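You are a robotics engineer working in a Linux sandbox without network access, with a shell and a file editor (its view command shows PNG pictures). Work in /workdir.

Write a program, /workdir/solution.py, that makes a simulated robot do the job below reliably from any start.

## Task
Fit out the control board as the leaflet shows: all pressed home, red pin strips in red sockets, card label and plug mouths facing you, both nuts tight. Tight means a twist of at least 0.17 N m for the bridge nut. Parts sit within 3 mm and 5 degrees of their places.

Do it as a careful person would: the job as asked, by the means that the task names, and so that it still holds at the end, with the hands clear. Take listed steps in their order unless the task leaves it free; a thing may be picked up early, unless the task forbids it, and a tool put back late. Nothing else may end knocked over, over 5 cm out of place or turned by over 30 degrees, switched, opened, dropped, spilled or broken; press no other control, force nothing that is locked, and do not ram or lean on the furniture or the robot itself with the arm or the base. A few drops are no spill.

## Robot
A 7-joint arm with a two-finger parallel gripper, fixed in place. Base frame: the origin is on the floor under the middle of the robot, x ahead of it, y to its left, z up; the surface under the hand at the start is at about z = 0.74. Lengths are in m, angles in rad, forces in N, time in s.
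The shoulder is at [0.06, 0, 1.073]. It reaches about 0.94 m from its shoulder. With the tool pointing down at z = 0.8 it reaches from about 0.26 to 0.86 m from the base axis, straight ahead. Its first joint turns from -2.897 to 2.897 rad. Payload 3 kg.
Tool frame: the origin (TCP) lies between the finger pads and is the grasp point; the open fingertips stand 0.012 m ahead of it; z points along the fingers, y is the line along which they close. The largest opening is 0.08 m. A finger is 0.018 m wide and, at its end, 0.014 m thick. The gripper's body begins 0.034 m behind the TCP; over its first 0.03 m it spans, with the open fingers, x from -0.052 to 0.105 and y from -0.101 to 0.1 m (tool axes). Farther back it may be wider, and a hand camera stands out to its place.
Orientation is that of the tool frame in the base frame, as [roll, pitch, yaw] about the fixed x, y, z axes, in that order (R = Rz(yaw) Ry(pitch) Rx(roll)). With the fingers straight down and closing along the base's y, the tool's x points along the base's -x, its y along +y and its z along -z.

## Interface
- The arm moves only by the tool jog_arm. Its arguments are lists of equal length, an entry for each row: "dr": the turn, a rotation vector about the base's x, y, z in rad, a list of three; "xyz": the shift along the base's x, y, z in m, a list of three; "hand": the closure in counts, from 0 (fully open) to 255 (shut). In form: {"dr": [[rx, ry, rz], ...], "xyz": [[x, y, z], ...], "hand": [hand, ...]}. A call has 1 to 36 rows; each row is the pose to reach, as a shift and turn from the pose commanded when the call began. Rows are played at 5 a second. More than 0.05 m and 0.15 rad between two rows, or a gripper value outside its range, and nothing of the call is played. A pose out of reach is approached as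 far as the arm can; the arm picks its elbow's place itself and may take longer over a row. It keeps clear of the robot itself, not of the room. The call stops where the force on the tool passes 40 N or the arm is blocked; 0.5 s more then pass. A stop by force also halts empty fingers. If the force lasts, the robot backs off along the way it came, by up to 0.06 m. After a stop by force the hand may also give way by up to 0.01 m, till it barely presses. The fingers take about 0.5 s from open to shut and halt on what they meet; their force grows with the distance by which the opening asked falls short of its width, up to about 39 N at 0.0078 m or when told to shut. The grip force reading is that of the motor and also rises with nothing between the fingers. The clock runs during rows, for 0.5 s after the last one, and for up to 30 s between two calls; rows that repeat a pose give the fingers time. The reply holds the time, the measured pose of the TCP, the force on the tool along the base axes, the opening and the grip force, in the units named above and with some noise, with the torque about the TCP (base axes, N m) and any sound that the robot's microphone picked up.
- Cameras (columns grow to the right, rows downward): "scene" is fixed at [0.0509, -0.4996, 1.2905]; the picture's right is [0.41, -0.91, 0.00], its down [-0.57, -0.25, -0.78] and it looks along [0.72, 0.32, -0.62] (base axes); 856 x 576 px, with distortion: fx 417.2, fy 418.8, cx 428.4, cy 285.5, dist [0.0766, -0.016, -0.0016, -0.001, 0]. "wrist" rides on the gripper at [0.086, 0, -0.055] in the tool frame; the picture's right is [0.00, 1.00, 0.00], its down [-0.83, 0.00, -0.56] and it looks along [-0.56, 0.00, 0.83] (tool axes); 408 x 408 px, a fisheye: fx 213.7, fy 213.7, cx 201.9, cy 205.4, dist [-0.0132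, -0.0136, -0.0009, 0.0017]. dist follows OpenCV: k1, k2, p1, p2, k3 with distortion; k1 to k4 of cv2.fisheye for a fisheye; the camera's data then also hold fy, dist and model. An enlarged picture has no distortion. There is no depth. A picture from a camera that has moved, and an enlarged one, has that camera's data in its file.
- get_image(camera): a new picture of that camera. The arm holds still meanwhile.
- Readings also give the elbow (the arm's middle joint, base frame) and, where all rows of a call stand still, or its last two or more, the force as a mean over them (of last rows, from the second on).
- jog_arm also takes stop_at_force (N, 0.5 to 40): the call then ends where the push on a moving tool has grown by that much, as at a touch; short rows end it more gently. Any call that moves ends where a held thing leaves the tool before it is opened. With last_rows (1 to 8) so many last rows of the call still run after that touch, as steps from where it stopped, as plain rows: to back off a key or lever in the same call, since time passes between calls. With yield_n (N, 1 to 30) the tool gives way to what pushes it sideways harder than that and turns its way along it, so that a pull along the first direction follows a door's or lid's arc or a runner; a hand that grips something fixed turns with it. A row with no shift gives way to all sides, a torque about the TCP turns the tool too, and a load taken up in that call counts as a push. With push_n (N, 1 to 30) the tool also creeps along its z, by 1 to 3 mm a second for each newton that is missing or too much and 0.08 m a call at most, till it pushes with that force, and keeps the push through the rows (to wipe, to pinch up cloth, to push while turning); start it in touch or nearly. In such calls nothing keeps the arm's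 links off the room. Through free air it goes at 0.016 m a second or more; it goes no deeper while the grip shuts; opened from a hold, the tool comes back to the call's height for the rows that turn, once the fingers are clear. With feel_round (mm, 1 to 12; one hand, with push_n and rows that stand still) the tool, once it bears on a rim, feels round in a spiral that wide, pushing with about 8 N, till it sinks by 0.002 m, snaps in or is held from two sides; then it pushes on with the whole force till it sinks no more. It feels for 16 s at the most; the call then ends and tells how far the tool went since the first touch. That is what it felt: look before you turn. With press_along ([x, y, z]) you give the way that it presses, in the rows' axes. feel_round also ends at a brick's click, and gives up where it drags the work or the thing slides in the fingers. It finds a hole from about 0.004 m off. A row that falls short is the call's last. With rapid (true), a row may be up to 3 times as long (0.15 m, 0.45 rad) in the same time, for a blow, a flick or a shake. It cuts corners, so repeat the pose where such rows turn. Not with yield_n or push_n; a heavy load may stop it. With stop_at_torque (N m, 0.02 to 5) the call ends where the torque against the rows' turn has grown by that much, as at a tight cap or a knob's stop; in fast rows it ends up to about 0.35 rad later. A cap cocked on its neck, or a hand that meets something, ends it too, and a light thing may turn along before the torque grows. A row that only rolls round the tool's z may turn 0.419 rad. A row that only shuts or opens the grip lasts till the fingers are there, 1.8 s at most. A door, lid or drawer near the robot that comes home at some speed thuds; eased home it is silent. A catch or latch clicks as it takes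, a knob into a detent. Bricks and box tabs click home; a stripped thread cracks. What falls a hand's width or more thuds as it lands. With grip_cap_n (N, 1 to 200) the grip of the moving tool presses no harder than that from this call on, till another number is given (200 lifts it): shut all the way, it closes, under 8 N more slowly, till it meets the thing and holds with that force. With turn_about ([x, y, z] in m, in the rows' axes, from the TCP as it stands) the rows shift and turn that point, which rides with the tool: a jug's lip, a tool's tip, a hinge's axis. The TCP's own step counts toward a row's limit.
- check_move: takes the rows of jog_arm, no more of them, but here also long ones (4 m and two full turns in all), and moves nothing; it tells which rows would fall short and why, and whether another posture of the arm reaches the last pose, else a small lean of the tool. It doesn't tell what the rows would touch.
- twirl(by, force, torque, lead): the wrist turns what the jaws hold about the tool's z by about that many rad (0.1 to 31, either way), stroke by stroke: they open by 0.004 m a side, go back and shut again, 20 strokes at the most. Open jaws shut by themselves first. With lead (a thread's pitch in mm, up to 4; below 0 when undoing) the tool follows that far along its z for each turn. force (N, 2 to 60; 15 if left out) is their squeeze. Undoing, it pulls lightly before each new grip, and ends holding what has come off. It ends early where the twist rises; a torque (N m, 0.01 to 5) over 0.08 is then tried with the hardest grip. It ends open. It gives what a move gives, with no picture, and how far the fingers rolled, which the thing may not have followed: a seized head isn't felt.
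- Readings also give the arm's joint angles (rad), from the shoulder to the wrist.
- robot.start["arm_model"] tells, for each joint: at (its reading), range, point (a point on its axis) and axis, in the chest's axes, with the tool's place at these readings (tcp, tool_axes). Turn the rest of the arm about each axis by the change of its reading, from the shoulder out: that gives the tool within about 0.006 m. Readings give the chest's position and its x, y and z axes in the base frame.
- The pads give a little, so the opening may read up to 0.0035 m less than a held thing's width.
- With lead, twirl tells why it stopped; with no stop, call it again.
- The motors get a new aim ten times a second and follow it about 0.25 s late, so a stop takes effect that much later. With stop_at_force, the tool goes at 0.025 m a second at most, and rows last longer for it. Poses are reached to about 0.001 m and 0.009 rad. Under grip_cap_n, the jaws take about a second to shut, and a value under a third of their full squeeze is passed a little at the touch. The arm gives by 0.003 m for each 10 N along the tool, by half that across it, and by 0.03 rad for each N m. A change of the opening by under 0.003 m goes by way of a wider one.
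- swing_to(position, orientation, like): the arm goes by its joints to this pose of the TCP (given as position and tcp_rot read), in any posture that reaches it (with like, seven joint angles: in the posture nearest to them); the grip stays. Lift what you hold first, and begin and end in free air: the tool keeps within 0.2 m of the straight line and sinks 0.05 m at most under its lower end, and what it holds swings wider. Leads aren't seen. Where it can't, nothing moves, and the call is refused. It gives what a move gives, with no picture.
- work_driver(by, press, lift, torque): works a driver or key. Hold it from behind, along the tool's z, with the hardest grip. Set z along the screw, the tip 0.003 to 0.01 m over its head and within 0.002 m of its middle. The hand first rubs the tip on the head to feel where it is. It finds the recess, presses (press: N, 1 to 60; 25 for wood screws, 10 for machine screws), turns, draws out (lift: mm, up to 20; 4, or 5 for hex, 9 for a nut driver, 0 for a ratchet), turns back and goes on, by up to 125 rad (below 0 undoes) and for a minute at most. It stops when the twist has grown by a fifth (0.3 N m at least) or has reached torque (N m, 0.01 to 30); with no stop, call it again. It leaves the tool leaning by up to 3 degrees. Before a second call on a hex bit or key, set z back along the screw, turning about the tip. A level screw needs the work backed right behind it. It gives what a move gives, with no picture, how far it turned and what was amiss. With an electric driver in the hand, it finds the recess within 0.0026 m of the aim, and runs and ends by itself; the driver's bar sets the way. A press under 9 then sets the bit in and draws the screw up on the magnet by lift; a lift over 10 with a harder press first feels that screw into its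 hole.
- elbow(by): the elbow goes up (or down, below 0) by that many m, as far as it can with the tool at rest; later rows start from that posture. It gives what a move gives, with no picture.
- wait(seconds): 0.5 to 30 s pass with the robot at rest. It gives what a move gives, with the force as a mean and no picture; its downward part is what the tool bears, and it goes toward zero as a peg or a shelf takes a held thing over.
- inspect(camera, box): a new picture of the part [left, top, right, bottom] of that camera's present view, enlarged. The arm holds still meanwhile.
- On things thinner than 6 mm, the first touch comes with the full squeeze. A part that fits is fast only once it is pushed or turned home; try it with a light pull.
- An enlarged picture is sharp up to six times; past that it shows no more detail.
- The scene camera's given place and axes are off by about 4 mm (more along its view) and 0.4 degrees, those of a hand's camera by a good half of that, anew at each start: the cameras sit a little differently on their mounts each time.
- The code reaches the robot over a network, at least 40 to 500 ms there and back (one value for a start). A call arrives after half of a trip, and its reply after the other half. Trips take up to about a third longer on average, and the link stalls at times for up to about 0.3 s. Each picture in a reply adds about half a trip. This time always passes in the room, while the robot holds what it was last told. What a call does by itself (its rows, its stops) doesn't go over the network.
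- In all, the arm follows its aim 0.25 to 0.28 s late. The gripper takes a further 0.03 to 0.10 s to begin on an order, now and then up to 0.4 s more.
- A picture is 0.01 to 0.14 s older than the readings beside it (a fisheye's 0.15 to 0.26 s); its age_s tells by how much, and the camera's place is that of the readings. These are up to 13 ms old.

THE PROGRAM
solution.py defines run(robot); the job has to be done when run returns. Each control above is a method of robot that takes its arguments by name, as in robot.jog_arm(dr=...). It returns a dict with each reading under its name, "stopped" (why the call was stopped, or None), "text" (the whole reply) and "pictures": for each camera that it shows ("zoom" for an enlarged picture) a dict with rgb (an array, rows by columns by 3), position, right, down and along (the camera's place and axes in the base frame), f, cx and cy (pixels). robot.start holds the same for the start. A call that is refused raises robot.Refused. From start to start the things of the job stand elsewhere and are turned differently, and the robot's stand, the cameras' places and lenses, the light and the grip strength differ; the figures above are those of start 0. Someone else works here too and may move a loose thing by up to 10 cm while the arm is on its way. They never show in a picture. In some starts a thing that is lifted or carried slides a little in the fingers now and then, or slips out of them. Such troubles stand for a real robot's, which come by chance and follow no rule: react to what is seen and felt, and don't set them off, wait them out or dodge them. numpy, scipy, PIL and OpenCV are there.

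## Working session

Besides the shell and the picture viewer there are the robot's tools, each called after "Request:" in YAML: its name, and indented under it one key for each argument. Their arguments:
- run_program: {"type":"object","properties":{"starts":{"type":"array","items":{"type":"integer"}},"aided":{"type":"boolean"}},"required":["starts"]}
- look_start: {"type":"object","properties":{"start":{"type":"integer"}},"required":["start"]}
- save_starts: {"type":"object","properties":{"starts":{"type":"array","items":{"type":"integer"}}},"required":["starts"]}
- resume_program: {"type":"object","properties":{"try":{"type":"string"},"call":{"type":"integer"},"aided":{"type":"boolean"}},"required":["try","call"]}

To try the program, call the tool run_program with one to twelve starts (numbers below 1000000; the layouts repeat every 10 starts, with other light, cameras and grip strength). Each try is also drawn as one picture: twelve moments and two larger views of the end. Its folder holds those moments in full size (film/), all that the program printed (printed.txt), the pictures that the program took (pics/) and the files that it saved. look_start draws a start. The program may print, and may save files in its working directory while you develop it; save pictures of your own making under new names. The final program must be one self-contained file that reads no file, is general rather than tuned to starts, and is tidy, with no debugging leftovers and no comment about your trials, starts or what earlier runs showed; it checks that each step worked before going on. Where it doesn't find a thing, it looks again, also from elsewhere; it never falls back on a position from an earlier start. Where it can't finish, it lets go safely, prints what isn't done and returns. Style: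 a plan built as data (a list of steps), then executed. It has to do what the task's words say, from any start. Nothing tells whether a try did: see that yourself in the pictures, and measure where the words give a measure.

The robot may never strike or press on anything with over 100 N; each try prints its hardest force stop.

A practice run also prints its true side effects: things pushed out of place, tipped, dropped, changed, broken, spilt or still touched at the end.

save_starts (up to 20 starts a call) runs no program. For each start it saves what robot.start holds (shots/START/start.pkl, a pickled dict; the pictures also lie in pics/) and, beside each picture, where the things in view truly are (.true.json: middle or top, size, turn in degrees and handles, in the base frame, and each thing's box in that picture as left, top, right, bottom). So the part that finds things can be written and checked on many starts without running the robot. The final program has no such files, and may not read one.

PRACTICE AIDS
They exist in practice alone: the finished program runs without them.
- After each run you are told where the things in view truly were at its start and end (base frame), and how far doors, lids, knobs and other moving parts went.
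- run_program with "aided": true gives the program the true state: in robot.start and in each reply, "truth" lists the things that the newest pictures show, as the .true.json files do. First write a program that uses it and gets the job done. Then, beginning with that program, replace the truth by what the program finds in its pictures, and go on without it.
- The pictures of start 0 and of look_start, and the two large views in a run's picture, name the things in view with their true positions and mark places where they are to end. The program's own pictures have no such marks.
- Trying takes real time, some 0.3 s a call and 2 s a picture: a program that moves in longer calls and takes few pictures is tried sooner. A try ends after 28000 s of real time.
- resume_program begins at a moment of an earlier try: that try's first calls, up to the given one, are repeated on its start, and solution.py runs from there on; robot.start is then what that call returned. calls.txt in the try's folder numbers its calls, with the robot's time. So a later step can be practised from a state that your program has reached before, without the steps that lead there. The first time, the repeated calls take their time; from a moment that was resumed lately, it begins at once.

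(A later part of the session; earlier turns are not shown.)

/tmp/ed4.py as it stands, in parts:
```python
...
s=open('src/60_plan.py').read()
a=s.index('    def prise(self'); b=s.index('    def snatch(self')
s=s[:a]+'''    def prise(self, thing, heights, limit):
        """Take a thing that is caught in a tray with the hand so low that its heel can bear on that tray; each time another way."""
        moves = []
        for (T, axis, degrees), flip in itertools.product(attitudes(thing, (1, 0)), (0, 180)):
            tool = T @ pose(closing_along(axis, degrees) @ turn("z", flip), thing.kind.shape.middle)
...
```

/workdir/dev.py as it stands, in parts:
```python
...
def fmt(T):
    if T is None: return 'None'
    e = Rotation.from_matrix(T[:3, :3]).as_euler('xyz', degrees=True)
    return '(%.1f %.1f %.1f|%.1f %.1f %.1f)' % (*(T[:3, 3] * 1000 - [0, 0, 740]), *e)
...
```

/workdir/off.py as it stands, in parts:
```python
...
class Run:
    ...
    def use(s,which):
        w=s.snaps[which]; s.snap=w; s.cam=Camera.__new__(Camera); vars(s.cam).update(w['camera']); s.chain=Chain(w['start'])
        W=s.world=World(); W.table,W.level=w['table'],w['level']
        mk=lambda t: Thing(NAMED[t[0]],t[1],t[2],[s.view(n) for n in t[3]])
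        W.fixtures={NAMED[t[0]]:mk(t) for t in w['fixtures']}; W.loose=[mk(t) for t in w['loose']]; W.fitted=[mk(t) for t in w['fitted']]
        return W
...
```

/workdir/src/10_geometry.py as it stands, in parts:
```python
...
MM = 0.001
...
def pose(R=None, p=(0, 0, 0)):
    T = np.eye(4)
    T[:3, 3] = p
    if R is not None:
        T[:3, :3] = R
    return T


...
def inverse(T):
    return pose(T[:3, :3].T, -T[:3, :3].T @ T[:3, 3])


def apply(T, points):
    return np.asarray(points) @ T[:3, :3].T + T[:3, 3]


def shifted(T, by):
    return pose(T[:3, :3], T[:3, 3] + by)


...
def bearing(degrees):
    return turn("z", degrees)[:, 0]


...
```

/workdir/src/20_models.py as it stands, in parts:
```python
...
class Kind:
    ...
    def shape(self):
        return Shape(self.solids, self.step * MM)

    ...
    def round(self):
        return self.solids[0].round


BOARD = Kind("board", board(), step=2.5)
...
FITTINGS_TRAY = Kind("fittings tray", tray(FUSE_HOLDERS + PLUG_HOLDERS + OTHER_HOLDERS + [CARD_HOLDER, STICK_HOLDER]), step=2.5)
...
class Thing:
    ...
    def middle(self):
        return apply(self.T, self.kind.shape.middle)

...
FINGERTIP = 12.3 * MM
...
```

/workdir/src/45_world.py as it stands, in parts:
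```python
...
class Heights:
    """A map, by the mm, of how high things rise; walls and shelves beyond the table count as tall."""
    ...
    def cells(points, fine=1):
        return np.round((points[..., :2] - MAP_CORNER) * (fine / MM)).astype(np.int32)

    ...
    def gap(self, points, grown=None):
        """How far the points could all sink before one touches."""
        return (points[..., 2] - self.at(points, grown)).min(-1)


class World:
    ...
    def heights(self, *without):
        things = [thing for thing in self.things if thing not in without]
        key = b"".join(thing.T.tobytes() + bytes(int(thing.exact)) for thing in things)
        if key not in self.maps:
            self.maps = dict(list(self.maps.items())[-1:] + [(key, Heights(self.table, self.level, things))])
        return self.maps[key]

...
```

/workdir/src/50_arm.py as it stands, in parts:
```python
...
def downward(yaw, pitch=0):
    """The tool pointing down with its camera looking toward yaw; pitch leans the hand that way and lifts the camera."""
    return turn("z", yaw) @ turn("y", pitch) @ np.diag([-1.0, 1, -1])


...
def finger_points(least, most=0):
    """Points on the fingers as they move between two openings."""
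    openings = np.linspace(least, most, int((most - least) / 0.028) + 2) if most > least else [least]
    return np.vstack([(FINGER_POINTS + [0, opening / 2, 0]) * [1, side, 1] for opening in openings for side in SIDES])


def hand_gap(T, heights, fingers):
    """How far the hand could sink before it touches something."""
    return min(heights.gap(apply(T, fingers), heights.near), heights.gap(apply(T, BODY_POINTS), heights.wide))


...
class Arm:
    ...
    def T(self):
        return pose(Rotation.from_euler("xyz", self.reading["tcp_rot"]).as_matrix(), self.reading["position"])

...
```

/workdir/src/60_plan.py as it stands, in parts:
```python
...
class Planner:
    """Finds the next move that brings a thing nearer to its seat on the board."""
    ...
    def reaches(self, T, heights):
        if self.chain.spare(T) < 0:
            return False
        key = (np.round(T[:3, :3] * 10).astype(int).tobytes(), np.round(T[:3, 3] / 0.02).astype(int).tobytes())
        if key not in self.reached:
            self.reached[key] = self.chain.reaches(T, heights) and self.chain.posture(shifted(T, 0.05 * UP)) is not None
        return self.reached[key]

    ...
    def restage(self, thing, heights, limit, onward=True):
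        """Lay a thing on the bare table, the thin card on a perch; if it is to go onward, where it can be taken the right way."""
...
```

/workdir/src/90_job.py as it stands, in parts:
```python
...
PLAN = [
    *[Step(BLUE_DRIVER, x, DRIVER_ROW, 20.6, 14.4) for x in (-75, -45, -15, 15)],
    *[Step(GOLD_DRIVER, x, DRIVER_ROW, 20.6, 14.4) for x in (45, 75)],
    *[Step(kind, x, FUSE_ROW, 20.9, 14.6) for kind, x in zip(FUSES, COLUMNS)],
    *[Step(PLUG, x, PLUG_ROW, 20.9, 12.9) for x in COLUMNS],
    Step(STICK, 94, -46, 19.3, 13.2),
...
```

View /tmp/a.png

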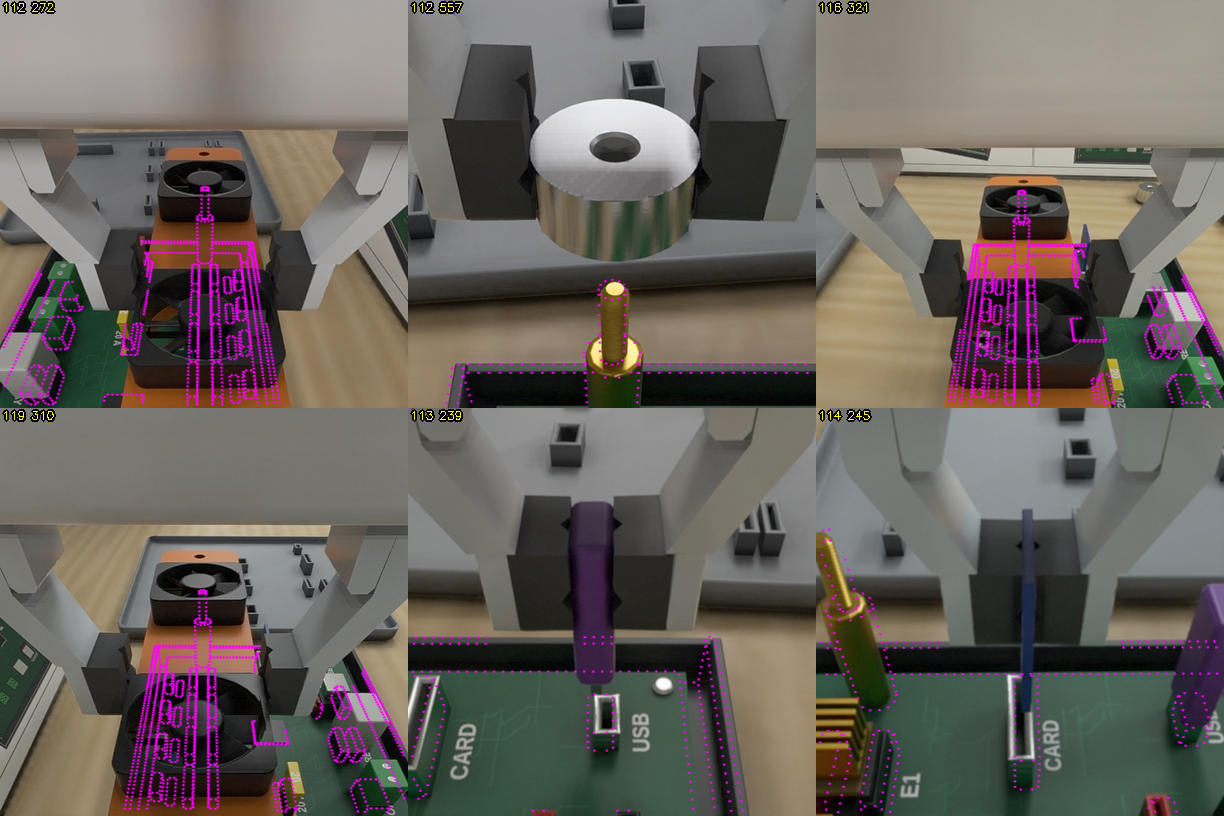

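```bash
cd /workdir; for s in 113 114 119; do echo == $s; grep -n -B7 -A5 "! .*40 N" runs/036_start$s/log.txt | grep -v "travel\|swing\|TROUBLE in" | cut -c1-200; done
```

```text
== 113
7-  47.9   1.2 p24 swept 1
10:  66.1   6.6 p24    ! jog_arm  stopped in row 15: the force on the tool passed its limit at 40 N (the readings are from after the stop); the commanded pose is no [0.9, 0.4, -0.1]
15- 126.3   8.2 p38 calibrated [ 0.6 -0.4  2.5 -2.3  2.2  2.4 -1.7] (669.5 -1.7 0.0|-0.0 0.0 -86.1)
--
142- 652.0  30.1 p125  top True
143- 652.0  30.1 p126 FITTED blue driver True s171 e0.95 c0.83 l255 dinf [14.9 40.2 14.5|0.5 0.9 0.0] tight s171 e0.95 c0.80 l264 dinf no truth
144- 652.0  30.1 p126 === STEP 4 gold driver
145- 652.0  30.5 p126 MOVE socket gold driver (554.9 -9.4 0.0|0.0 -0.0 -130.7) -> [712. -44.] [y y49 p0>y94 p-0 a110 w12.5 o25.4 c0.0]
147- 661.1  30.6 p127  over s179 e0.96 c0.89 l252 dinf [-0.06  0.07  0.  ] no truth
148- 666.8  30.6 p127   off 0.8 -> 0.8 [-0.3  0.1 -0.1]
149: 666.8  30.6 p127    ! jog_arm  stopped in row 1: the force on the tool passed its limit at 40 N (the readings are from after the stop); the commanded pose is now [-1.1, -0.5, 1.7]
152- 667.8  30.6 p127 STEP TROUBLE stopped in row 1: the force on the tool passed its limit at 40 N (the readings are from after the stop); the commanded pose is now the measured one
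== 114
148- 771.1  42.7 p182 identify [517. 341.   9.] [174, 178]
149- 771.1  42.7 p182 identify [516. 365.   9.] [175, 179]
150- 771.1  42.7 p182 identify [514. 388.   9.] [176, 180]
151- 771.1  43.0 p182 identify [404. 230.   9.] [181, 182] blue driver s437 e0.90 c0.92 l728 d42 (417.9 230.2 9.0|98.1 0.1 -89.0);
152- 771.1  43.1 p182 surveyed; missing []
153- 771.1  44.3 p182 MOVE table blue driver (418.0 230.2 8.9|97.5 -0.0 -89.0) -> [379. 310.] [x y-179 p1>y1 p1 a98 w14.0 o30.3 c2.5]
154- 783.1  44.4 p183  over s189 e0.89 c1.00 l323 dinf [-0.19 -0.06  0.  ] no truth
155: 785.0  44.4 p183    ! jog_arm  stopped in row 14: the force on the tool passed its limit at 40 N (the readings are from after the stop); the commanded pose is no [0.2, -0.6, 0.5]
156- 789.9  44.4 p183   off 0.0 -> 0.4 [ 0.3  0.2 -0.1]
157- 796.9  44.4 p183  took 13.4 [0.77 0.   0.4 ]
159- 813.2  44.4 p183   push 2  [-259.8 -305.0 7.8|97.5 0.0 -179.0] d [ 0.   0.2 -1.8] [-0.2 -0.2  0.9] 
160- 814.5  44.4 p183   off 0.0 -> 1.1 [-0.2 -0.2 -0.2]
== 119
1-   0.0   0.4 p0 === STEP 0 blue driver
7-  50.3   1.2 p24 swept 1
8:  63.5   6.6 p24    ! jog_arm  stopped in row 14: the force on the tool passed its limit at 40 N (the readings are from after the stop); the commanded pose is no [0.2, -0.1, 0.2]
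12- 128.4   8.2 p38 calibrated [ 4.7  0.  -2.1 -2.6  1.5  8.6 -1.1] (661.6 47.7 -0.1|-0.0 -0.0 -89.9)
--
256-1214.3  46.5 p162   push 2 y1 [-282.9 26.4 5.3|-3.0 -0.2 -13.0] d [-0.6 -0.1 -0.1] [ 0.4 -0.2  2.8] 
257-1215.6  46.5 p162   off 0.0 -> 1.1 [-0.1 -0.1  0.2]
258-1230.4  46.7 p164 identify [689. 331.  15.] [163, 164] yellow fuse s186 e0.95 c0.85 l179 dinf (688.9 330.0 7.2|0.0 0.0 -103.5);
259-1230.4  46.8 p164 MOVE socket yellow fuse (688.9 330.0 7.2|0.0 0.0 -103.5) -> [658.  70.] [y y76 p-0>y90 p0 a189 w5.4 o15.4 c0.6]
261-1240.5  46.8 p165  over s48 e0.97 c0.86 l54 dinf [-0.17 -0.03 -0.  ] no truth
262-1249.2  46.9 p165   off -0.2 -> 0.9 [ 0.  -0.1  0. ]
263:1249.2  46.9 p165    ! jog_arm  stopped in row 1: the force on the tool passed its limit at 40 N (the readings are from after the stop); the commanded pose is now [-1.5, -0.4, 13.3]
266-1250.2  46.9 p165 STEP TROUBLE stopped in row 1: the force on the tool passed its limit at 40 N (the readings are from after the stop); the commanded pose is now the measured one
--
505-2519.7 107.6 p338 examined board s6679 e0.84 c0.83 l3950 dinf (661.2 47.2 -0.1|-0.0 -0.0 -90.0)
506-2519.7 109.0 p338 surveyed; missing []
509-2541.4 109.3 p342 examined fan bridge s3928 e0.90 c0.88 l1958 dinf (450.4 0.0 -0.0|-0.1 0.2 -0.0)
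510-2541.4 109.4 p342 MOVE socket fan bridge (450.4 0.0 -0.0|-0.1 0.2 -0.0) -> [702.  48.] [y y-0 p0>y-90 p-0 a54 w44.0 o54.0 c1.8]
511-2545.8 109.5 p343  over s1195 e0.95 c0.94 l507 dinf [-0.02  0.01 -0.  ] no truth
512:2547.8 109.5 p343    ! jog_arm  stopped in row 14: the force on the tool passed its limit at 40 N (the readings are from after the stop); the commanded pose is no [0.3, 0.6, -0.1]
513-2554.2 109.5 p343   off -0.8 -> 1.1 [ 0.   0.2 -0.1]
514-2561.1 109.5 p343  took 43.1 [0.96 0.   0.38]
515-2568.0 109.6 p344  load s377 e0.85 c0.65 l358 dinf [-0.    0.    0.14] [377, 377, 95, -78, -100]  no truth
516-2568.0 109.7 p344  fixture s414 e0.56 c0.63 l633 dinf [-0.01 -0.25]
517-2575.9 109.7 p344   push 4  [-0.1 40.4 43.1|0.2 0.2 0.0] d [  0.3   0.  -17.4] [-1.1 -0.1  1.6] 
```

```bash
cd /workdir; python /tmp/calls.py 036_start113 660 675 | cut -c1-200; sed -n 153,170p runs/036_start113/log.txt | grep -v "travel\|swing"| cut -c1-200; python /tmp/calls.py 036_start119 1240 1262 | cut -c1-200; sed -n 267,345p runs/036_start119/log.txt | grep -v "travel\|swing"| cut -c1-200
```

```text
360 661.1 jog_a n8 d[ 0.  0. -117.8] r0 h174 -> [555. -7. 51.4] [-180 0 -131] F[0.06, 0.1, 0.07] o25.1 g0 
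362 663.2 jog_a n4 d[0. 0. 0.] r0 h174 -> [555. -7. 51.4] [-180 0 -131] F[-0.03, -0.03, 0.14] o25.1 g0 
363 666.8 jog_a n14 d[ -0.1 -1.1 -29.6] r0 h174 stop_a=4 -> [556.2 -9.7 22.4] [-180 0 -131] F[-0.32, 0.09, -0.1] o25.1 g0 
364 667.8 jog_a n3 d[0. 0. 0.] r0 h255 grip_c=200 -> [556.1 -9.7 22.9] [-180 0 -131] F[-0.45, 0.43, 2.19] o10.9 g28 stopped in row 1: the force on the tool passed its limit at 
365 669.2 jog_a n3 d[0. 0. 0.] r0 h255 -> [556.1 -9.7 22.9] [-180 0 -131] F[-0.6, 0.23, 1.16] o10.9 g28 
366 672.1 jog_a n10 d[ 0. 0. 30.] r0 h255 grip_c=200 -> [557.7 -10.2 52.5] [-180 0 -131] F[-0.21, -0.03, -0.09] o10.9 g28 
 725.7  31.1 p151 swept 128
 740.2  35.3 p153 identify [569.  14.   9.] [152, 153] gold driver s416 e0.90 c0.91 l697 d38 (576.1 24.9 12.2|179.1 -74.9 -107.3);
 740.2  35.4 p153 surveyed; missing []
 740.2  36.6 p153 MOVE table gold driver (558.6 107.8 0.0|0.0 0.0 116.5) -> [430.  70.] [x y27 p0>y-3 p-0 a125 w14.0 o30.3 c2.2]
 747.2  36.7 p154  over s205 e0.93 c0.74 l366 dinf [-0.2   0.32  0.  ] no truth
 753.1  36.7 p154   off 1.9 -> 1.9 [ 0.1 -0.1  0. ]
 760.6  36.7 p154  took 13.4 [0.68 0.   1.  ]
 772.0  36.7 p154   push 2  [-88.9 -232.4 -0.6|0.1 0.3 172.9] d [ 0.5  0.5 -1.7] [-0.2 -0.1  1.6] 
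 786.0  37.1 p156 identify [430.  70.  11.] [155, 156] gold driver s465 e0.87 c0.95 l706 d71 (430.9 71.9 0.2|0.1 -0.0 86.7);
 786.0  37.1 p156 MOVE socket gold driver (431.0 71.9 0.0|-0.0 0.0 86.7) -> [712. -44.] [y y87 p0>y-86 p0 a110 w12.5 o25.4 c0.0]
623 1240.5 jog_a n8 d[-1.00e-01 7.00e-01 -1.14e+02] r0 h206 -> [688.5 329.4 58.7] [ 180 0 -104] F[-0.19, -0.01, -0.25] o15.0 g0 
625 1242.6 jog_a n4 d[0. 0. 0.] r0 h206 -> [688.5 329.4 58.8] [ 180 0 -104] F[-0.09, -0.04, -0.18] o15.0 g0 
626 1246.4 jog_a n15 d[ 0. 0.3 -30.7] r0 h206 stop_a=4 -> [689. 330. 26.6] [-180 0 -103] F[0.15, -0.15, 0.04] o15.0 g0 
627 1247.8 jog_a n3 d[0. 0. 0.9] r0 h206 -> [689. 330. 26.6] [-180 0 -103] F[0.09, -0.02, 0.08] o15.0 g0 
628 1249.2 jog_a n3 d[0. 0. 0.9] r0 h206 -> [689.6 330.4 27.7] [-180 0 -103] F[0.02, -0.1, 0.03] o15.0 g0 
629 1250.2 jog_a n3 d[0. 0. 0.] r0 h255 grip_c=200 -> [692. 331.6 36.2] [-180 0 -103] F[-3.78, -2.44, 9.78] o3.8 g0 stopped in row 1: the force on the tool passed its limit at 
630 1251.8 jog_a n3 d[0. 0. 0.] r0 h255 -> [691.9 331.5 36.5] [-180 0 -104] F[0.0, 0.04, 12.98] o3.2 g39 
631 1254.6 jog_a n10 d[ 0. 0. 30.] r0 h255 grip_c=200 -> [689.3 330.4 57.8] [-180 0 -103] F[-0.42, 0.14, 0.22] o3.2 g39 
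632 1258.6 jog_a n16 d[-259.3 13.6 302.1] r77 h0 -> [430.6 345.7 360. ] [180 0 180] F[-0.1, -0.3, -0.4] o80.1 g0 
633 1259.8 jog_a n2 d[0. 0. 0.] r0 h0 -> [431.1 345.7 360. ] [ 180 0 -180] F[0.16, 0.14, 0.47] o80.1 g0 
1300.7  47.4 p189 swept 166
1322.8  51.5 p192 identify [ 788. -275.    9.] [190, 191]
1322.8  52.7 p192 surveyed; missing ['yellow fuse']
1322.8  52.7 p192 STEP TROUBLE not in sight
1363.6  53.1 p210    ! jog_arm thud  [-1.1, 0.3, -1.0]
1379.1  53.2 p216 swept 193
1428.6  58.2 p229 identify [ 762. -210.   13.] [220, 222]
1428.6  58.3 p229 identify [ 792. -210.    9.] [221, 223]
1428.6  58.3 p229 identify [808. 306.   9.] [224, 227]
1428.6  58.4 p229 identify [746. 201.   9.] [225, 228]
1428.6  58.4 p229 identify [773. 201.   9.] [226, 229]
1428.6  60.7 p229 surveyed; missing ['yellow fuse']
1428.6  60.7 p229 STEP TROUBLE not in sight
1479.4  61.3 p253 swept 230
1492.3  65.5 p255 identify [645. 255.  13.] [254, 255] yellow fuse s280 e0.96 c0.98 l292 dinf (639.0 254.7 5.6|-87.7 -0.3 -57.9);
1492.3  65.6 p255 surveyed; missing []
1492.3  66.9 p255 MOVE table yellow fuse (639.0 254.7 5.9|-87.5 0.0 -57.9) -> [421.  -0.] [x y32 p0>y2 p0 a50 w19.1 o29.1 c2.8]
1499.4  66.9 p256  over s134 e0.97 c0.96 l141 dinf [-0.1   0.17  0.  ] no truth
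1505.0  66.9 p256   off 1.0 -> 1.0 [-0.1 -0.3  0. ]
1512.2  66.9 p256  took 17.9 [0.33 0.   0.22]
1524.6  66.9 p256   push 2  [48.5 -241.2 1.8|-87.6 0.1 2.3] d [ 0.3 -0.1 -1.8] [-0.4 -0.   1.3] 
1527.4  66.9 p256   off 0.0 -> 1.5 [-0.1 -0.1 -0.2]
1539.0  67.2 p258 identify [430.   0.   2.] [257, 258] yellow fuse s275 e0.94 c0.97 l296 dinf (420.2 -1.6 1.8|87.4 -0.3 92.4);
1539.0  68.0 p258 MOVE holder yellow fuse (420.2 -1.6 1.9|87.5 0.0 92.4) -> [689. 328.] [x y2 p51>y-7 p-36 a16 w19.1 o29.1 c7.9]
1546.2  68.0 p259  over s145 e0.99 c1.00 l138 dinf [-0.64 -0.    0.  ] no truth
1552.0  68.1 p259   off 1.1 -> 1.1 [ 0.  -0.5 -0. ]
1559.0  68.1 p259  took 16.9 [-0.25  0.    0.14]
1567.5  68.1 p260  load s64 e0.84 c0.69 l108 dinf [-0.    0.    0.78] [64, 63, -19, -20, -21]  no truth
1573.2  68.1 p260   push 4  [-280.5 28.6 6.0|-0.3 -0.1 173.2] d [ 0.8  0.7 -8.3] [-0.1 -0.1  2.5] 
1575.1  68.1 p260   push 2 y1 [-280.4 28.1 6.1|-0.2 0.0 173.1] d [-0.5 -0.1  0.1] [ 0.3 -0.1  2.4] 
1578.0  68.2 p260   off 0.0 -> 1.0 [ 0.  -0.  -0.1]
1591.6  68.5 p262 identify [689. 328.  15.] [261, 262] yellow fuse s184 e0.85 c0.94 l176 dinf (689.7 327.8 6.5|-0.0 0.0 -96.6);
1591.6  68.5 p262 MOVE socket yellow fuse (689.7 327.8 6.5|-0.0 0.0 -96.6) -> [658.  70.] [y y83 p-0>y90 p0 a189 w5.4 o15.4 c0.6]
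1601.9  68.6 p263  over s55 e0.98 c0.87 l66 dinf [-0.15  0.03  0.  ] no truth
1607.8  68.6 p263   off 1.6 -> 1.6 [-0.1 -0.1  0.1]
1615.0  68.6 p263  took 4.0 [-0.07  0.    1.41]
1620.6  68.6 p264  load s14 e0.80 c0.76 l21 dinf [ 0.   -0.    0.13] [14, 14, 8, 8, 10]  no truth
1620.6  68.7 p264  fixture s692 e0.95 c0.93 l231 dinf [-0.53  0.07]
1625.2  68.7 p264   push 6 y1 [-23.0 -4.4 20.1|-0.2 -0.0 -0.0] d [-0.8  0.2 -3.4] [-2.2 -0.2  4.6] 
1625.2  68.7 p264    ! jog_arm snap  [-1.7, 0.8, 19.1]
1628.8  68.7 p264   push 18 y1 [-22.5 -4.4 15.0|0.4 -0.1 -0.0] d [-0.2 -0.4 -5.1] [-1.2 -0.2 15.4] snap
1631.2  68.7 p264   push 2 y1 [-22.5 -4.4 15.1|0.3 -0.1 -0.1] d [0.  0.  0.1] [1.5 0.5 4. ] 
1643.7  68.7 p264   push 6 y1 [-22.1 -3.4 45.9|-179.9 -0.2 -0.1] d [ 0.5  0.  -0.1] [-0.9  0.4  5.5] 
1646.7  68.7 p264   push 18 y1 [-22.1 -3.2 45.2|-179.5 -0.1 -0.1] d [ 0.2  0.  -0.7] [-1.3 -0.1 16.8] 
1648.7  68.7 p264   push 2 y1 [-21.9 -5.0 45.6|-179.9 -0.2 -0.1] d [-1.8 -0.2  0.4] [1.2 0.3 4.6] 
1651.5  68.7 p264  top True
1651.5  68.8 p265 FITTED yellow fuse True s45 e0.93 c0.84 l54 dinf [-21.6 -3.9 15.6|0.2 -2.8 0.0] tight s48 e0.94 c0.88 l54 dinf no truth
1651.5  68.8 p265 === STEP 9 plug
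1651.5  69.3 p265 MOVE socket plug (618.5 -137.8 3.9|0.0 -0.0 -68.2) -> [616. 138.] [y y-68 p-0>y-90 p-0 a223 w13.1 o23.1 c0.4]
1665.2  69.3 p266  over s136 e0.97 c0.92 l131 dinf [ 0.07 -0.28  0.  ] no truth
1671.0  69.3 p266   off 1.2 -> 1.2 [ 0.  -0.3  0. ]
1678.0  69.3 p266  took 12.4 [-0.29  0.    0.5 ]
1683.6  69.4 p267  load s81 e0.93 c0.83 l71 dinf [0.   0.   0.81] [81, 81, 41, 41, 41]  no truth
1683.6  69.5 p267  fixture s607 e0.95 c0.81 l374 dinf [0.62 0.03]
1688.3  69.5 p267   push 6 y1 [-89.9 -46.2 18.9|0.1 -0.1 0.1] d [ 0.5  0.7 -3.3] [-0.9  0.6  4.3] 
1688.3  69.5 p267    ! jog_arm snap  [-1.4, 0.1, 19.6]
1691.9  69.5 p267   push 18 y1 [-89.7 -46.3 12.5|0.5 0.0 0.0] d [-0.3 -0.2 -6.4] [-1.1 -0.3 15.3] snap
1694.3  69.5 p267   push 2 y1 [-89.7 -46.4 12.6|-0.0 -0.1 0.0] d [0.1 0.  0.1] [1.8 1.1 4.1] 
1706.5  69.5 p267   push 6 y1 [-89.8 -45.8 48.3|179.9 -0.1 -180.0] d [ 0.  -0.1  0. ] [-1.6 -0.4  5.4] 
1709.4  69.5 p267   push 18 y1 [-89.9 -46.0 48.1|179.5 -0.0 -180.0] d [-0.2  0.1 -0.2] [-1.2 -0.3 16.7] 
1711.4  69.5 p267   push 2 y1 [-89.8 -47.1 48.4|180.0 0.1 -180.0] d [-1.1 -0.1  0.3] [1.9 0.8 4.3] 
1714.2  69.5 p267  top True
```

```bash
cd /workdir; grep -n -B8 -A14 "STEP TROUBLE.*\(left the tool\|sit right\)" runs/036_start116/log.txt | grep -v "travel\|swing\|TROUBLE in" | cut -c1-210
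```

```text
404-1732.6  84.8 p236 === STEP 13 memory card
405-1732.6  85.8 p236 MOVE socket memory card (562.6 -346.5 3.8|-3.4 0.0 -85.1) -> [607. -30.] [y y-85 p0>y3 p-0 a324 w2.2 o14.1 c0.0]
407-1740.8  85.9 p237  over s67 e0.78 c0.90 l163 dinf [-0.29  0.11  0.  ] no truth
408-1747.9  85.9 p237   off -0.2 -> 1.1 [-0.2  0.1  0.4]
409-1755.0  85.9 p237  took 1.5 [-0.68  0.    0.61]
412:1761.8  86.0 p238 STEP TROUBLE the memory card doesn't sit right in the fingers
413-1766.2  86.0 p238  fast? False
414-1775.2  86.1 p239  load s33 e0.94 c0.67 l54 dinf [ 0.   -0.    0.51] [33, 33, 32, 43, 42]  no truth
415-1775.2  86.1 p239    ! jog_arm  stopped in row 5: the force on the tool changed by as much as was asked; the commanded pose now lies on the row's line, as far alo [0.0, -0.3, 0.1]
416-1780.3  86.1 p239   push 4  [25.5 -316.2 14.6|-0.0 0.0 -88.6] d [-0.1 -0.2 -0.3] [-1.4  1.   3.8] 
417-1781.9  86.1 p239   push 1  [25.4 -316.1 14.5|0.1 0.0 -88.7] d [-0.1  0.1 -0.1] [-0.4  0.4  0.9] 
418-1783.3  86.1 p239    ! jog_arm  stopped in row 4: the force on the tool changed by as much as was asked; the commanded pose now lies on the row's line, as far alo [0.2, 0.2, -0.1]
419-1787.8  86.1 p239   push 4  [26.6 -315.7 3.7|0.1 0.0 -88.7] d [  0.2  -0.3 -10.5] [-0.4  0.5  1.7] 
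420-1789.8  86.1 p239   push 2 y1 [26.1 -315.1 3.6|-0.0 0.0 -88.7] d [-0.5  0.6 -0.1] [-0.1 -0.2  2.2] 
425-1841.5  86.9 p263 swept 240
--
494-2088.8  98.0 p291  over s1441 e0.93 c0.93 l553 dinf [ 0.04  0.01 -0.  ] no truth
495-2094.6  98.0 p291   off 0.3 -> 0.3 [ 0.3  0.2 -0.4]
496-2101.7  98.0 p291  took 39.5 [ 0.24  0.   -0.39]
497-2107.4  98.0 p291    ! jog_arm thud  [0.6, 1.1, -0.1]
498-2108.7  98.0 p291    ! jog_arm  stopped in row 2: the held thing left the tool; the commanded pose is now the measured one [0.3, -0.3, 0.1]
501:2109.9  98.0 p291 STEP TROUBLE stopped in row 2: the held thing left the tool; the commanded pose is now the measured one
507-2157.8  98.6 p315 swept 292
508-2157.8 102.9 p315 surveyed; missing []
509-2177.9 103.1 p319 examined fan bridge s4219 e0.89 c0.95 l1856 dinf (393.2 309.4 -0.5|0.3 0.0 116.8)
510-2177.9 103.2 p319 MOVE socket fan bridge (393.2 309.4 -0.5|0.3 0.0 116.8) -> [517.   7.] [y y117 p0>y3 p-0 a112 w39.7 o54.1 c1.8]
511-2186.1 103.2 p320  over s1215 e0.92 c0.96 l519 dinf [-0.05 -0.04  0.  ] no truth
512-2191.9 103.3 p320   off 0.5 -> 0.5 [ 0.2  0.2 -0.4]
513-2198.8 103.3 p320  took 39.8 [-0.84  0.   -0.14]
514-2206.1 103.4 p321  load s352 e0.43 c0.75 l305 dinf [ 0.  -0.   0.1] [352, 529, 472, 463, 382] ADOPTED -2.1 no truth
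--
595-2726.4 118.6 p400 identify [390. 310.   7.] [399, 400] nut s254 e0.95 c0.77 l222 dinf (389.6 309.3 -0.2|0.0 -0.0 96.3);
596-2726.4 118.9 p400 MOVE socket nut (389.6 309.3 0.1|-0.0 0.0 96.3) -> [623.  12.] [y y96 p0>y4 p-0 a70 w23.2 o33.2 c0.0]
597-2733.8 119.0 p401  over s108 e0.91 c0.77 l111 dinf [-0.17 -0.12 -0.  ] no truth
598-2739.4 119.0 p401   off 0.5 -> 0.5 [-0.3 -0.4  0. ]
599-2746.3 119.0 p401  took 22.9 [ 0.52  0.   -0.1 ]
600-2746.3 119.0 p401    ! jog_arm thud stopped in row 17: the held thing left the tool; the commanded pose is now the measured one [0.4, -2.8, -1.4]
603:2750.3 119.0 p401 STEP TROUBLE stopped in row 17: the held thing left the tool; the commanded pose is now the measured one
608-2796.8 119.5 p425 swept 402
614-2830.4 124.6 p435 identify [623.  12.  53.] [434, 435]
615-2830.4 124.8 p435 identify [468. 205.   9.] [426, 429] nut s254 e0.94 c0.78 l221 dinf (468.2 208.0 -0.4|0.0 -0.0 138.3);
616-2830.4 125.0 p435 identify [465. 225.   9.] [427, 430] nut s256 e0.95 c0.78 l220 dinf (468.2 208.0 -0.4|0.0 0.0 -64.2);
617-2830.4 125.2 p435 identify [410.  34.   9.] [428, 431] nut s-17 e0.36 c0.48 l142 dinf (400.7 29.0 5.2|-45.6 -26.6 146.9);
--
619-2830.4 125.5 p435 surveyed; missing []
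620-2830.4 125.7 p435 MOVE socket nut (468.2 208.0 0.1|-0.0 -0.0 -64.2) -> [623.  12.] [y y-49 p-0>y4 p-0 a70 w23.2 o32.4 c0.0]
622-2837.6 125.8 p436  over s112 e0.95 c0.78 l108 dinf [-0.06 -0.05 -0.  ] no truth
623-2844.5 125.8 p436   off 0.2 -> 1.3 [-0.1  0.2  0.3]
624-2848.6 125.8 p436    ! jog_arm  stopped in row 8: the held thing left the tool; the commanded pose is now the measured one [0.0, 0.9, 0.4]
627:2850.8 125.8 p436 STEP TROUBLE stopped in row 8: the held thing left the tool; the commanded pose is now the measured one
633-2900.9 126.4 p460 swept 437
640-2938.5 131.4 p472 identify [623.  12.  53.] [471, 472]
641-2938.5 131.6 p472 identify [471. 207.   9.] [461, 463] nut s234 e0.91 c0.75 l221 dinf (468.1 207.5 -0.0|0.0 0.0 26.8);
```

```bash
cd /workdir; for r in 036_start112 035_start102; do grep -n -B9 -A16 "MOVE NONE" runs/$r/log.txt | grep -v "travel\|swing\|TROUBLE in\|  off\|  push" | cut -c1-210; done;  grep -n -B5 -A12 "MOVE NONE" runs/035_start104/log.txt | grep -v "travel\|swing\|TROUBLE in\|  off\|  push" | cut -c1-210
```

```text
293-1277.7  65.5 p199  over s113 e0.93 c0.80 l108 dinf [0.01 0.36 0.  ] no truth
295-1289.7  65.6 p199  took 22.8 [-1.2  0.   1. ]
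301-1319.5  66.0 p201 identify [ 400. -300.    7.] [200, 201] nut s248 e0.93 c0.77 l222 dinf (400.5 -300.0 0.2|0.0 0.0 112.9);
302:1319.5  73.4 p201 MOVE NONE
303-1319.5  73.4 p201 STEP TROUBLE no way to take hold of it
310-1372.5  74.0 p225 swept 202
315-1391.4  78.2 p229 identify [ 551. -285.   10.] [226, 227] yellow fuse s273 e0.96 c0.98 l279 dinf (548.4 -291.0 5.6|-87.0 -0.0 -33.8);
316-1391.4  78.3 p229 identify [ 404. -276.    9.] [228, 229]
317-1391.4  78.4 p229 surveyed; missing []
318-1391.4  84.0 p229 MOVE drag yellow fuse (548.4 -291.0 6.1|-87.5 0.0 -33.8) -> [ 548. -246.] [z y0 p0>y0 p0 a0 w0.0 o0.0 c0.0]
228-1009.6  34.7 p138 FITTED blue fuse True s53 e0.95 c0.86 l66 dinf [-55.8 -3.7 15.3|1.0 -1.2 0.1] tight s50 e0.94 c0.82 l67 dinf no truth
229-1009.6  34.7 p138 === STEP 8 yellow fuse
230-1009.6  45.0 p138 MOVE table nut (480.4 -293.1 -0.1|-0.0 -0.0 -60.4) -> [ 400. -300.] [y y30 p0>y-0 p0 a70 w23.2 o33.2 c2.1]
232-1029.4  45.0 p139  over s107 e0.90 c0.77 l111 dinf [0.04 0.35 0.  ] no truth
233-1041.2  45.1 p139  took 22.6 [-0.59  0.   -0.4 ]
236-1062.3  45.4 p141 identify [ 400. -300.    6.] [140, 141] nut s242 e0.90 c0.77 l221 dinf (400.5 -300.8 -0.6|0.0 0.0 71.3);
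237:1062.3  54.9 p141 MOVE NONE
238-1062.3  54.9 p141 STEP TROUBLE no way to take hold of it
244-1112.7  55.6 p165 swept 142
246-1125.0  60.7 p167 identify [ 553. -283.   10.] [166, 167] yellow fuse s264 e0.94 c0.95 l285 dinf (548.4 -291.0 5.5|-85.5 0.2 -33.3);
247-1125.0  60.9 p167 surveyed; missing []
248-1125.0  66.7 p167 MOVE drag yellow fuse (548.4 -291.0 5.9|-87.5 -0.0 -33.3) -> [ 560. -248.] [z y165 p-0>y165 p-0 a0 w0.0 o0.0 c0.0]
249-1140.5  66.8 p168  over s122 e0.93 c0.94 l130 dinf [-0.1  -0.08  0.  ] no truth
253-1161.1  67.2 p170 identify [ 565. -240.    6.] [169, 170] yellow fuse s187 e0.90 c0.89 l193 dinf (556.0 -251.4 5.8|90.1 -0.3 145.9);
105- 619.0  25.6 p105  top True
106- 619.0  25.6 p106 FITTED blue driver True s164 e0.95 c0.84 l240 dinf [-15.0 40.0 14.2|0.3 0.4 -0.0] tight s164 e0.96 c0.83 l240 dinf no truth
107- 619.0  25.6 p106 === STEP 3 blue driver
108: 619.0  28.9 p106 MOVE NONE
109- 619.0  28.9 p106 STEP TROUBLE no way to take hold of it
112- 679.4  29.5 p130 swept 107
113- 717.8  34.7 p144 identify [865. 356.  10.] [143, 144] blue driver s474 e0.89 c0.98 l697 d68 (866.6 355.4 0.2|0.2 -0.1 33.1);
114- 717.8  34.7 p144 identify [702. 462.   9.] [131, 137]
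115- 717.8  34.7 p144 identify [677. 463.   9.] [132, 138]
116- 717.8  34.8 p144 identify [653. 463.   9.] [133, 139]
117- 717.8  34.8 p144 identify [629. 464.   9.] [134, 140]
118- 717.8  34.8 p144 identify [605. 465.   9.] [135, 141]
119- 717.8  34.9 p144 identify [581. 465.   9.] [136, 142]
120- 717.8  35.1 p144 surveyed; missing []
```

```bash
cd /workdir; cat > /tmp/dg.py <<'E'
exec(open('/workdir/off.py').read())
for run,t in (('036_start112',1319.5),('035_start102',1062.3)):
    r=Run(run); i=max(i for i,w in enumerate(r.snaps) if w['clock']<=t+.1); W=r.use(i); P=Planner(W,r.chain); st=PLAN[8]
    P.seat=W.fixtures[BOARD].T@pose(p=np.array([st.x,st.y,st.home])*MM)
    thing=[t for t in W.loose if t.kind is st.kind][0]; heights=W.heights(thing); print(fmt(thing.T), fmt(inverse(W.fixtures[FITTINGS_TRAY].T)@thing.T))
    cloud, tips = apply(thing.T, thing.kind.shape.cloud), finger_points(0); self=P
    print('gap',heights.gap(cloud)*1000, np.ptp(cloud[:,2]))
    over = np.r_[thing.middle[:2], cloud[:, 2].max() + FINGERTIP]
    tools = [pose(downward(yaw), over) @ pose(p=(x * MM, y * MM, 0))
                 for x, y in sorted(itertools.product((0, -3.5, 3.5, -7, 7), (0, -6, 6, -12, 12)), key=lambda at: np.hypot(*at))
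                 for yaw in sorted(range(-180, 180, 15), key=abs)]
    tools = [T for T in tools if hand_gap(T, heights, tips) > 2 * MM and self.reaches(T, heights)]
    ways = [np.outer(np.arange(3, length + 1, 3) * MM, bearing(a)) for length in (12, 21, 30, 45, 60) for a in range(0, 360, 15)]
    w1=[way for way in ways if heights.gap(cloud + way[:, None]).min() > -MM]
    w2=[way for way in w1 if heights.gap(cloud + way[-1], heights.near) > -MM]
    print(len(tools),len(w1),len(w2))
    for way in w2:
        tool = next((T for T in tools if all(hand_gap(shifted(T, shift), heights, tips) > 2 * MM for shift in way[::-2])), None)
        print(np.round(way[-1][:2]*1000),tool is not None, tool is not None and bool(self.restage(Thing(thing.kind, shifted(thing.T, way[-1]), True), heights, 5.5)))
    c=Heights.cells(thing.middle); m=heights.map[c[0]-70:c[0]+70,c[1]-70:c[1]+70]; im=np.clip((m-W.level)*1000*12,0,255).astype(np.uint8); im=np.dstack([im]*3)
    for p in Heights.cells(cloud)-c+70: im[p[0],p[1]]=(0,255,255)
    cv2.imwrite('/tmp/dg_%s.png'%run[-3:],cv2.resize(im[::-1,::-1],None,fx=3,fy=3,interpolation=0))
cv2.imwrite('/tmp/a.png',np.hstack([cv2.imread('/tmp/dg_112.png'),cv2.imread('/tmp/dg_102.png')]))
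E
python /tmp/dg.py
```

```text
(548.3 -291.0 6.1|87.5 -0.0 146.4) (105.3 -102.2 -734.0|87.5 0.0 -123.6)
gap -3.401584369733257e-05 0.005477788094513825
152 35 30
[ 6. 10.] True False
[ 3. 12.] True False
[ 0. 12.] True False
[-3. 12.] True False
[-6. 10.] True False
[-8.  8.] True False
[-10.   6.] True False
[-12.   3.] True False
[-12.  -3.] True False
[-10.  -6.] True False
[-8. -8.] True False
[ -6. -10.] True False
[  6. -10.] True False
[ 8. -8.] True False
[10. -6.] True False
[11. 18.] True False
[ 5. 20.] True False
[ 0. 21.] True False
[-5. 20.] True False
[-10.  18.] True False
[ 18. -11.] True False
[15. 26.] True False
[ 8. 29.] True False
[ 0. 30.] True False
[-8. 29.] True False
[23. 39.] False False
[12. 43.] True True
[ 0. 45.] True True
[-12.  43.] True False
[ 0. 60.] True False
(548.6 -291.2 5.9|-87.5 0.0 -33.8) (104.4 -102.6 -734.0|-87.5 0.0 56.3)
gap -1.5278548426422844e-06 0.005477788106505566
138 35 34
[8. 8.] True False
[ 6. 10.] True False
[ 3. 12.] True False
[ 0. 12.] True False
[-3. 12.] True False
[-6. 10.] True False
[-8.  8.] True False
[-10.   6.] True False
[-12.   3.] True False
[-12.   0.] True False
[-12.  -3.] True False
[-10.  -6.] True False
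[-8. -8.] True False
[ -6. -10.] True False
[ -3. -12.] True False
[ -0. -12.] True False
[  3. -12.] True False
[  6. -10.] True False
[ 8. -8.] True False
[10. -6.] True False
[11. 18.] True False
[ 5. 20.] True False
[ 0. 21.] True False
[-5. 20.] True False
[-10.  18.] True False
[ 18. -11.] True False
[15. 26.] True False
[ 8. 29.] True False
[ 0. 30.] True False
[-8. 29.] True False
[12. 43.] True True
[ 0. 45.] True True
[-12.  43.] True False
[ 0. 60.] True False
```

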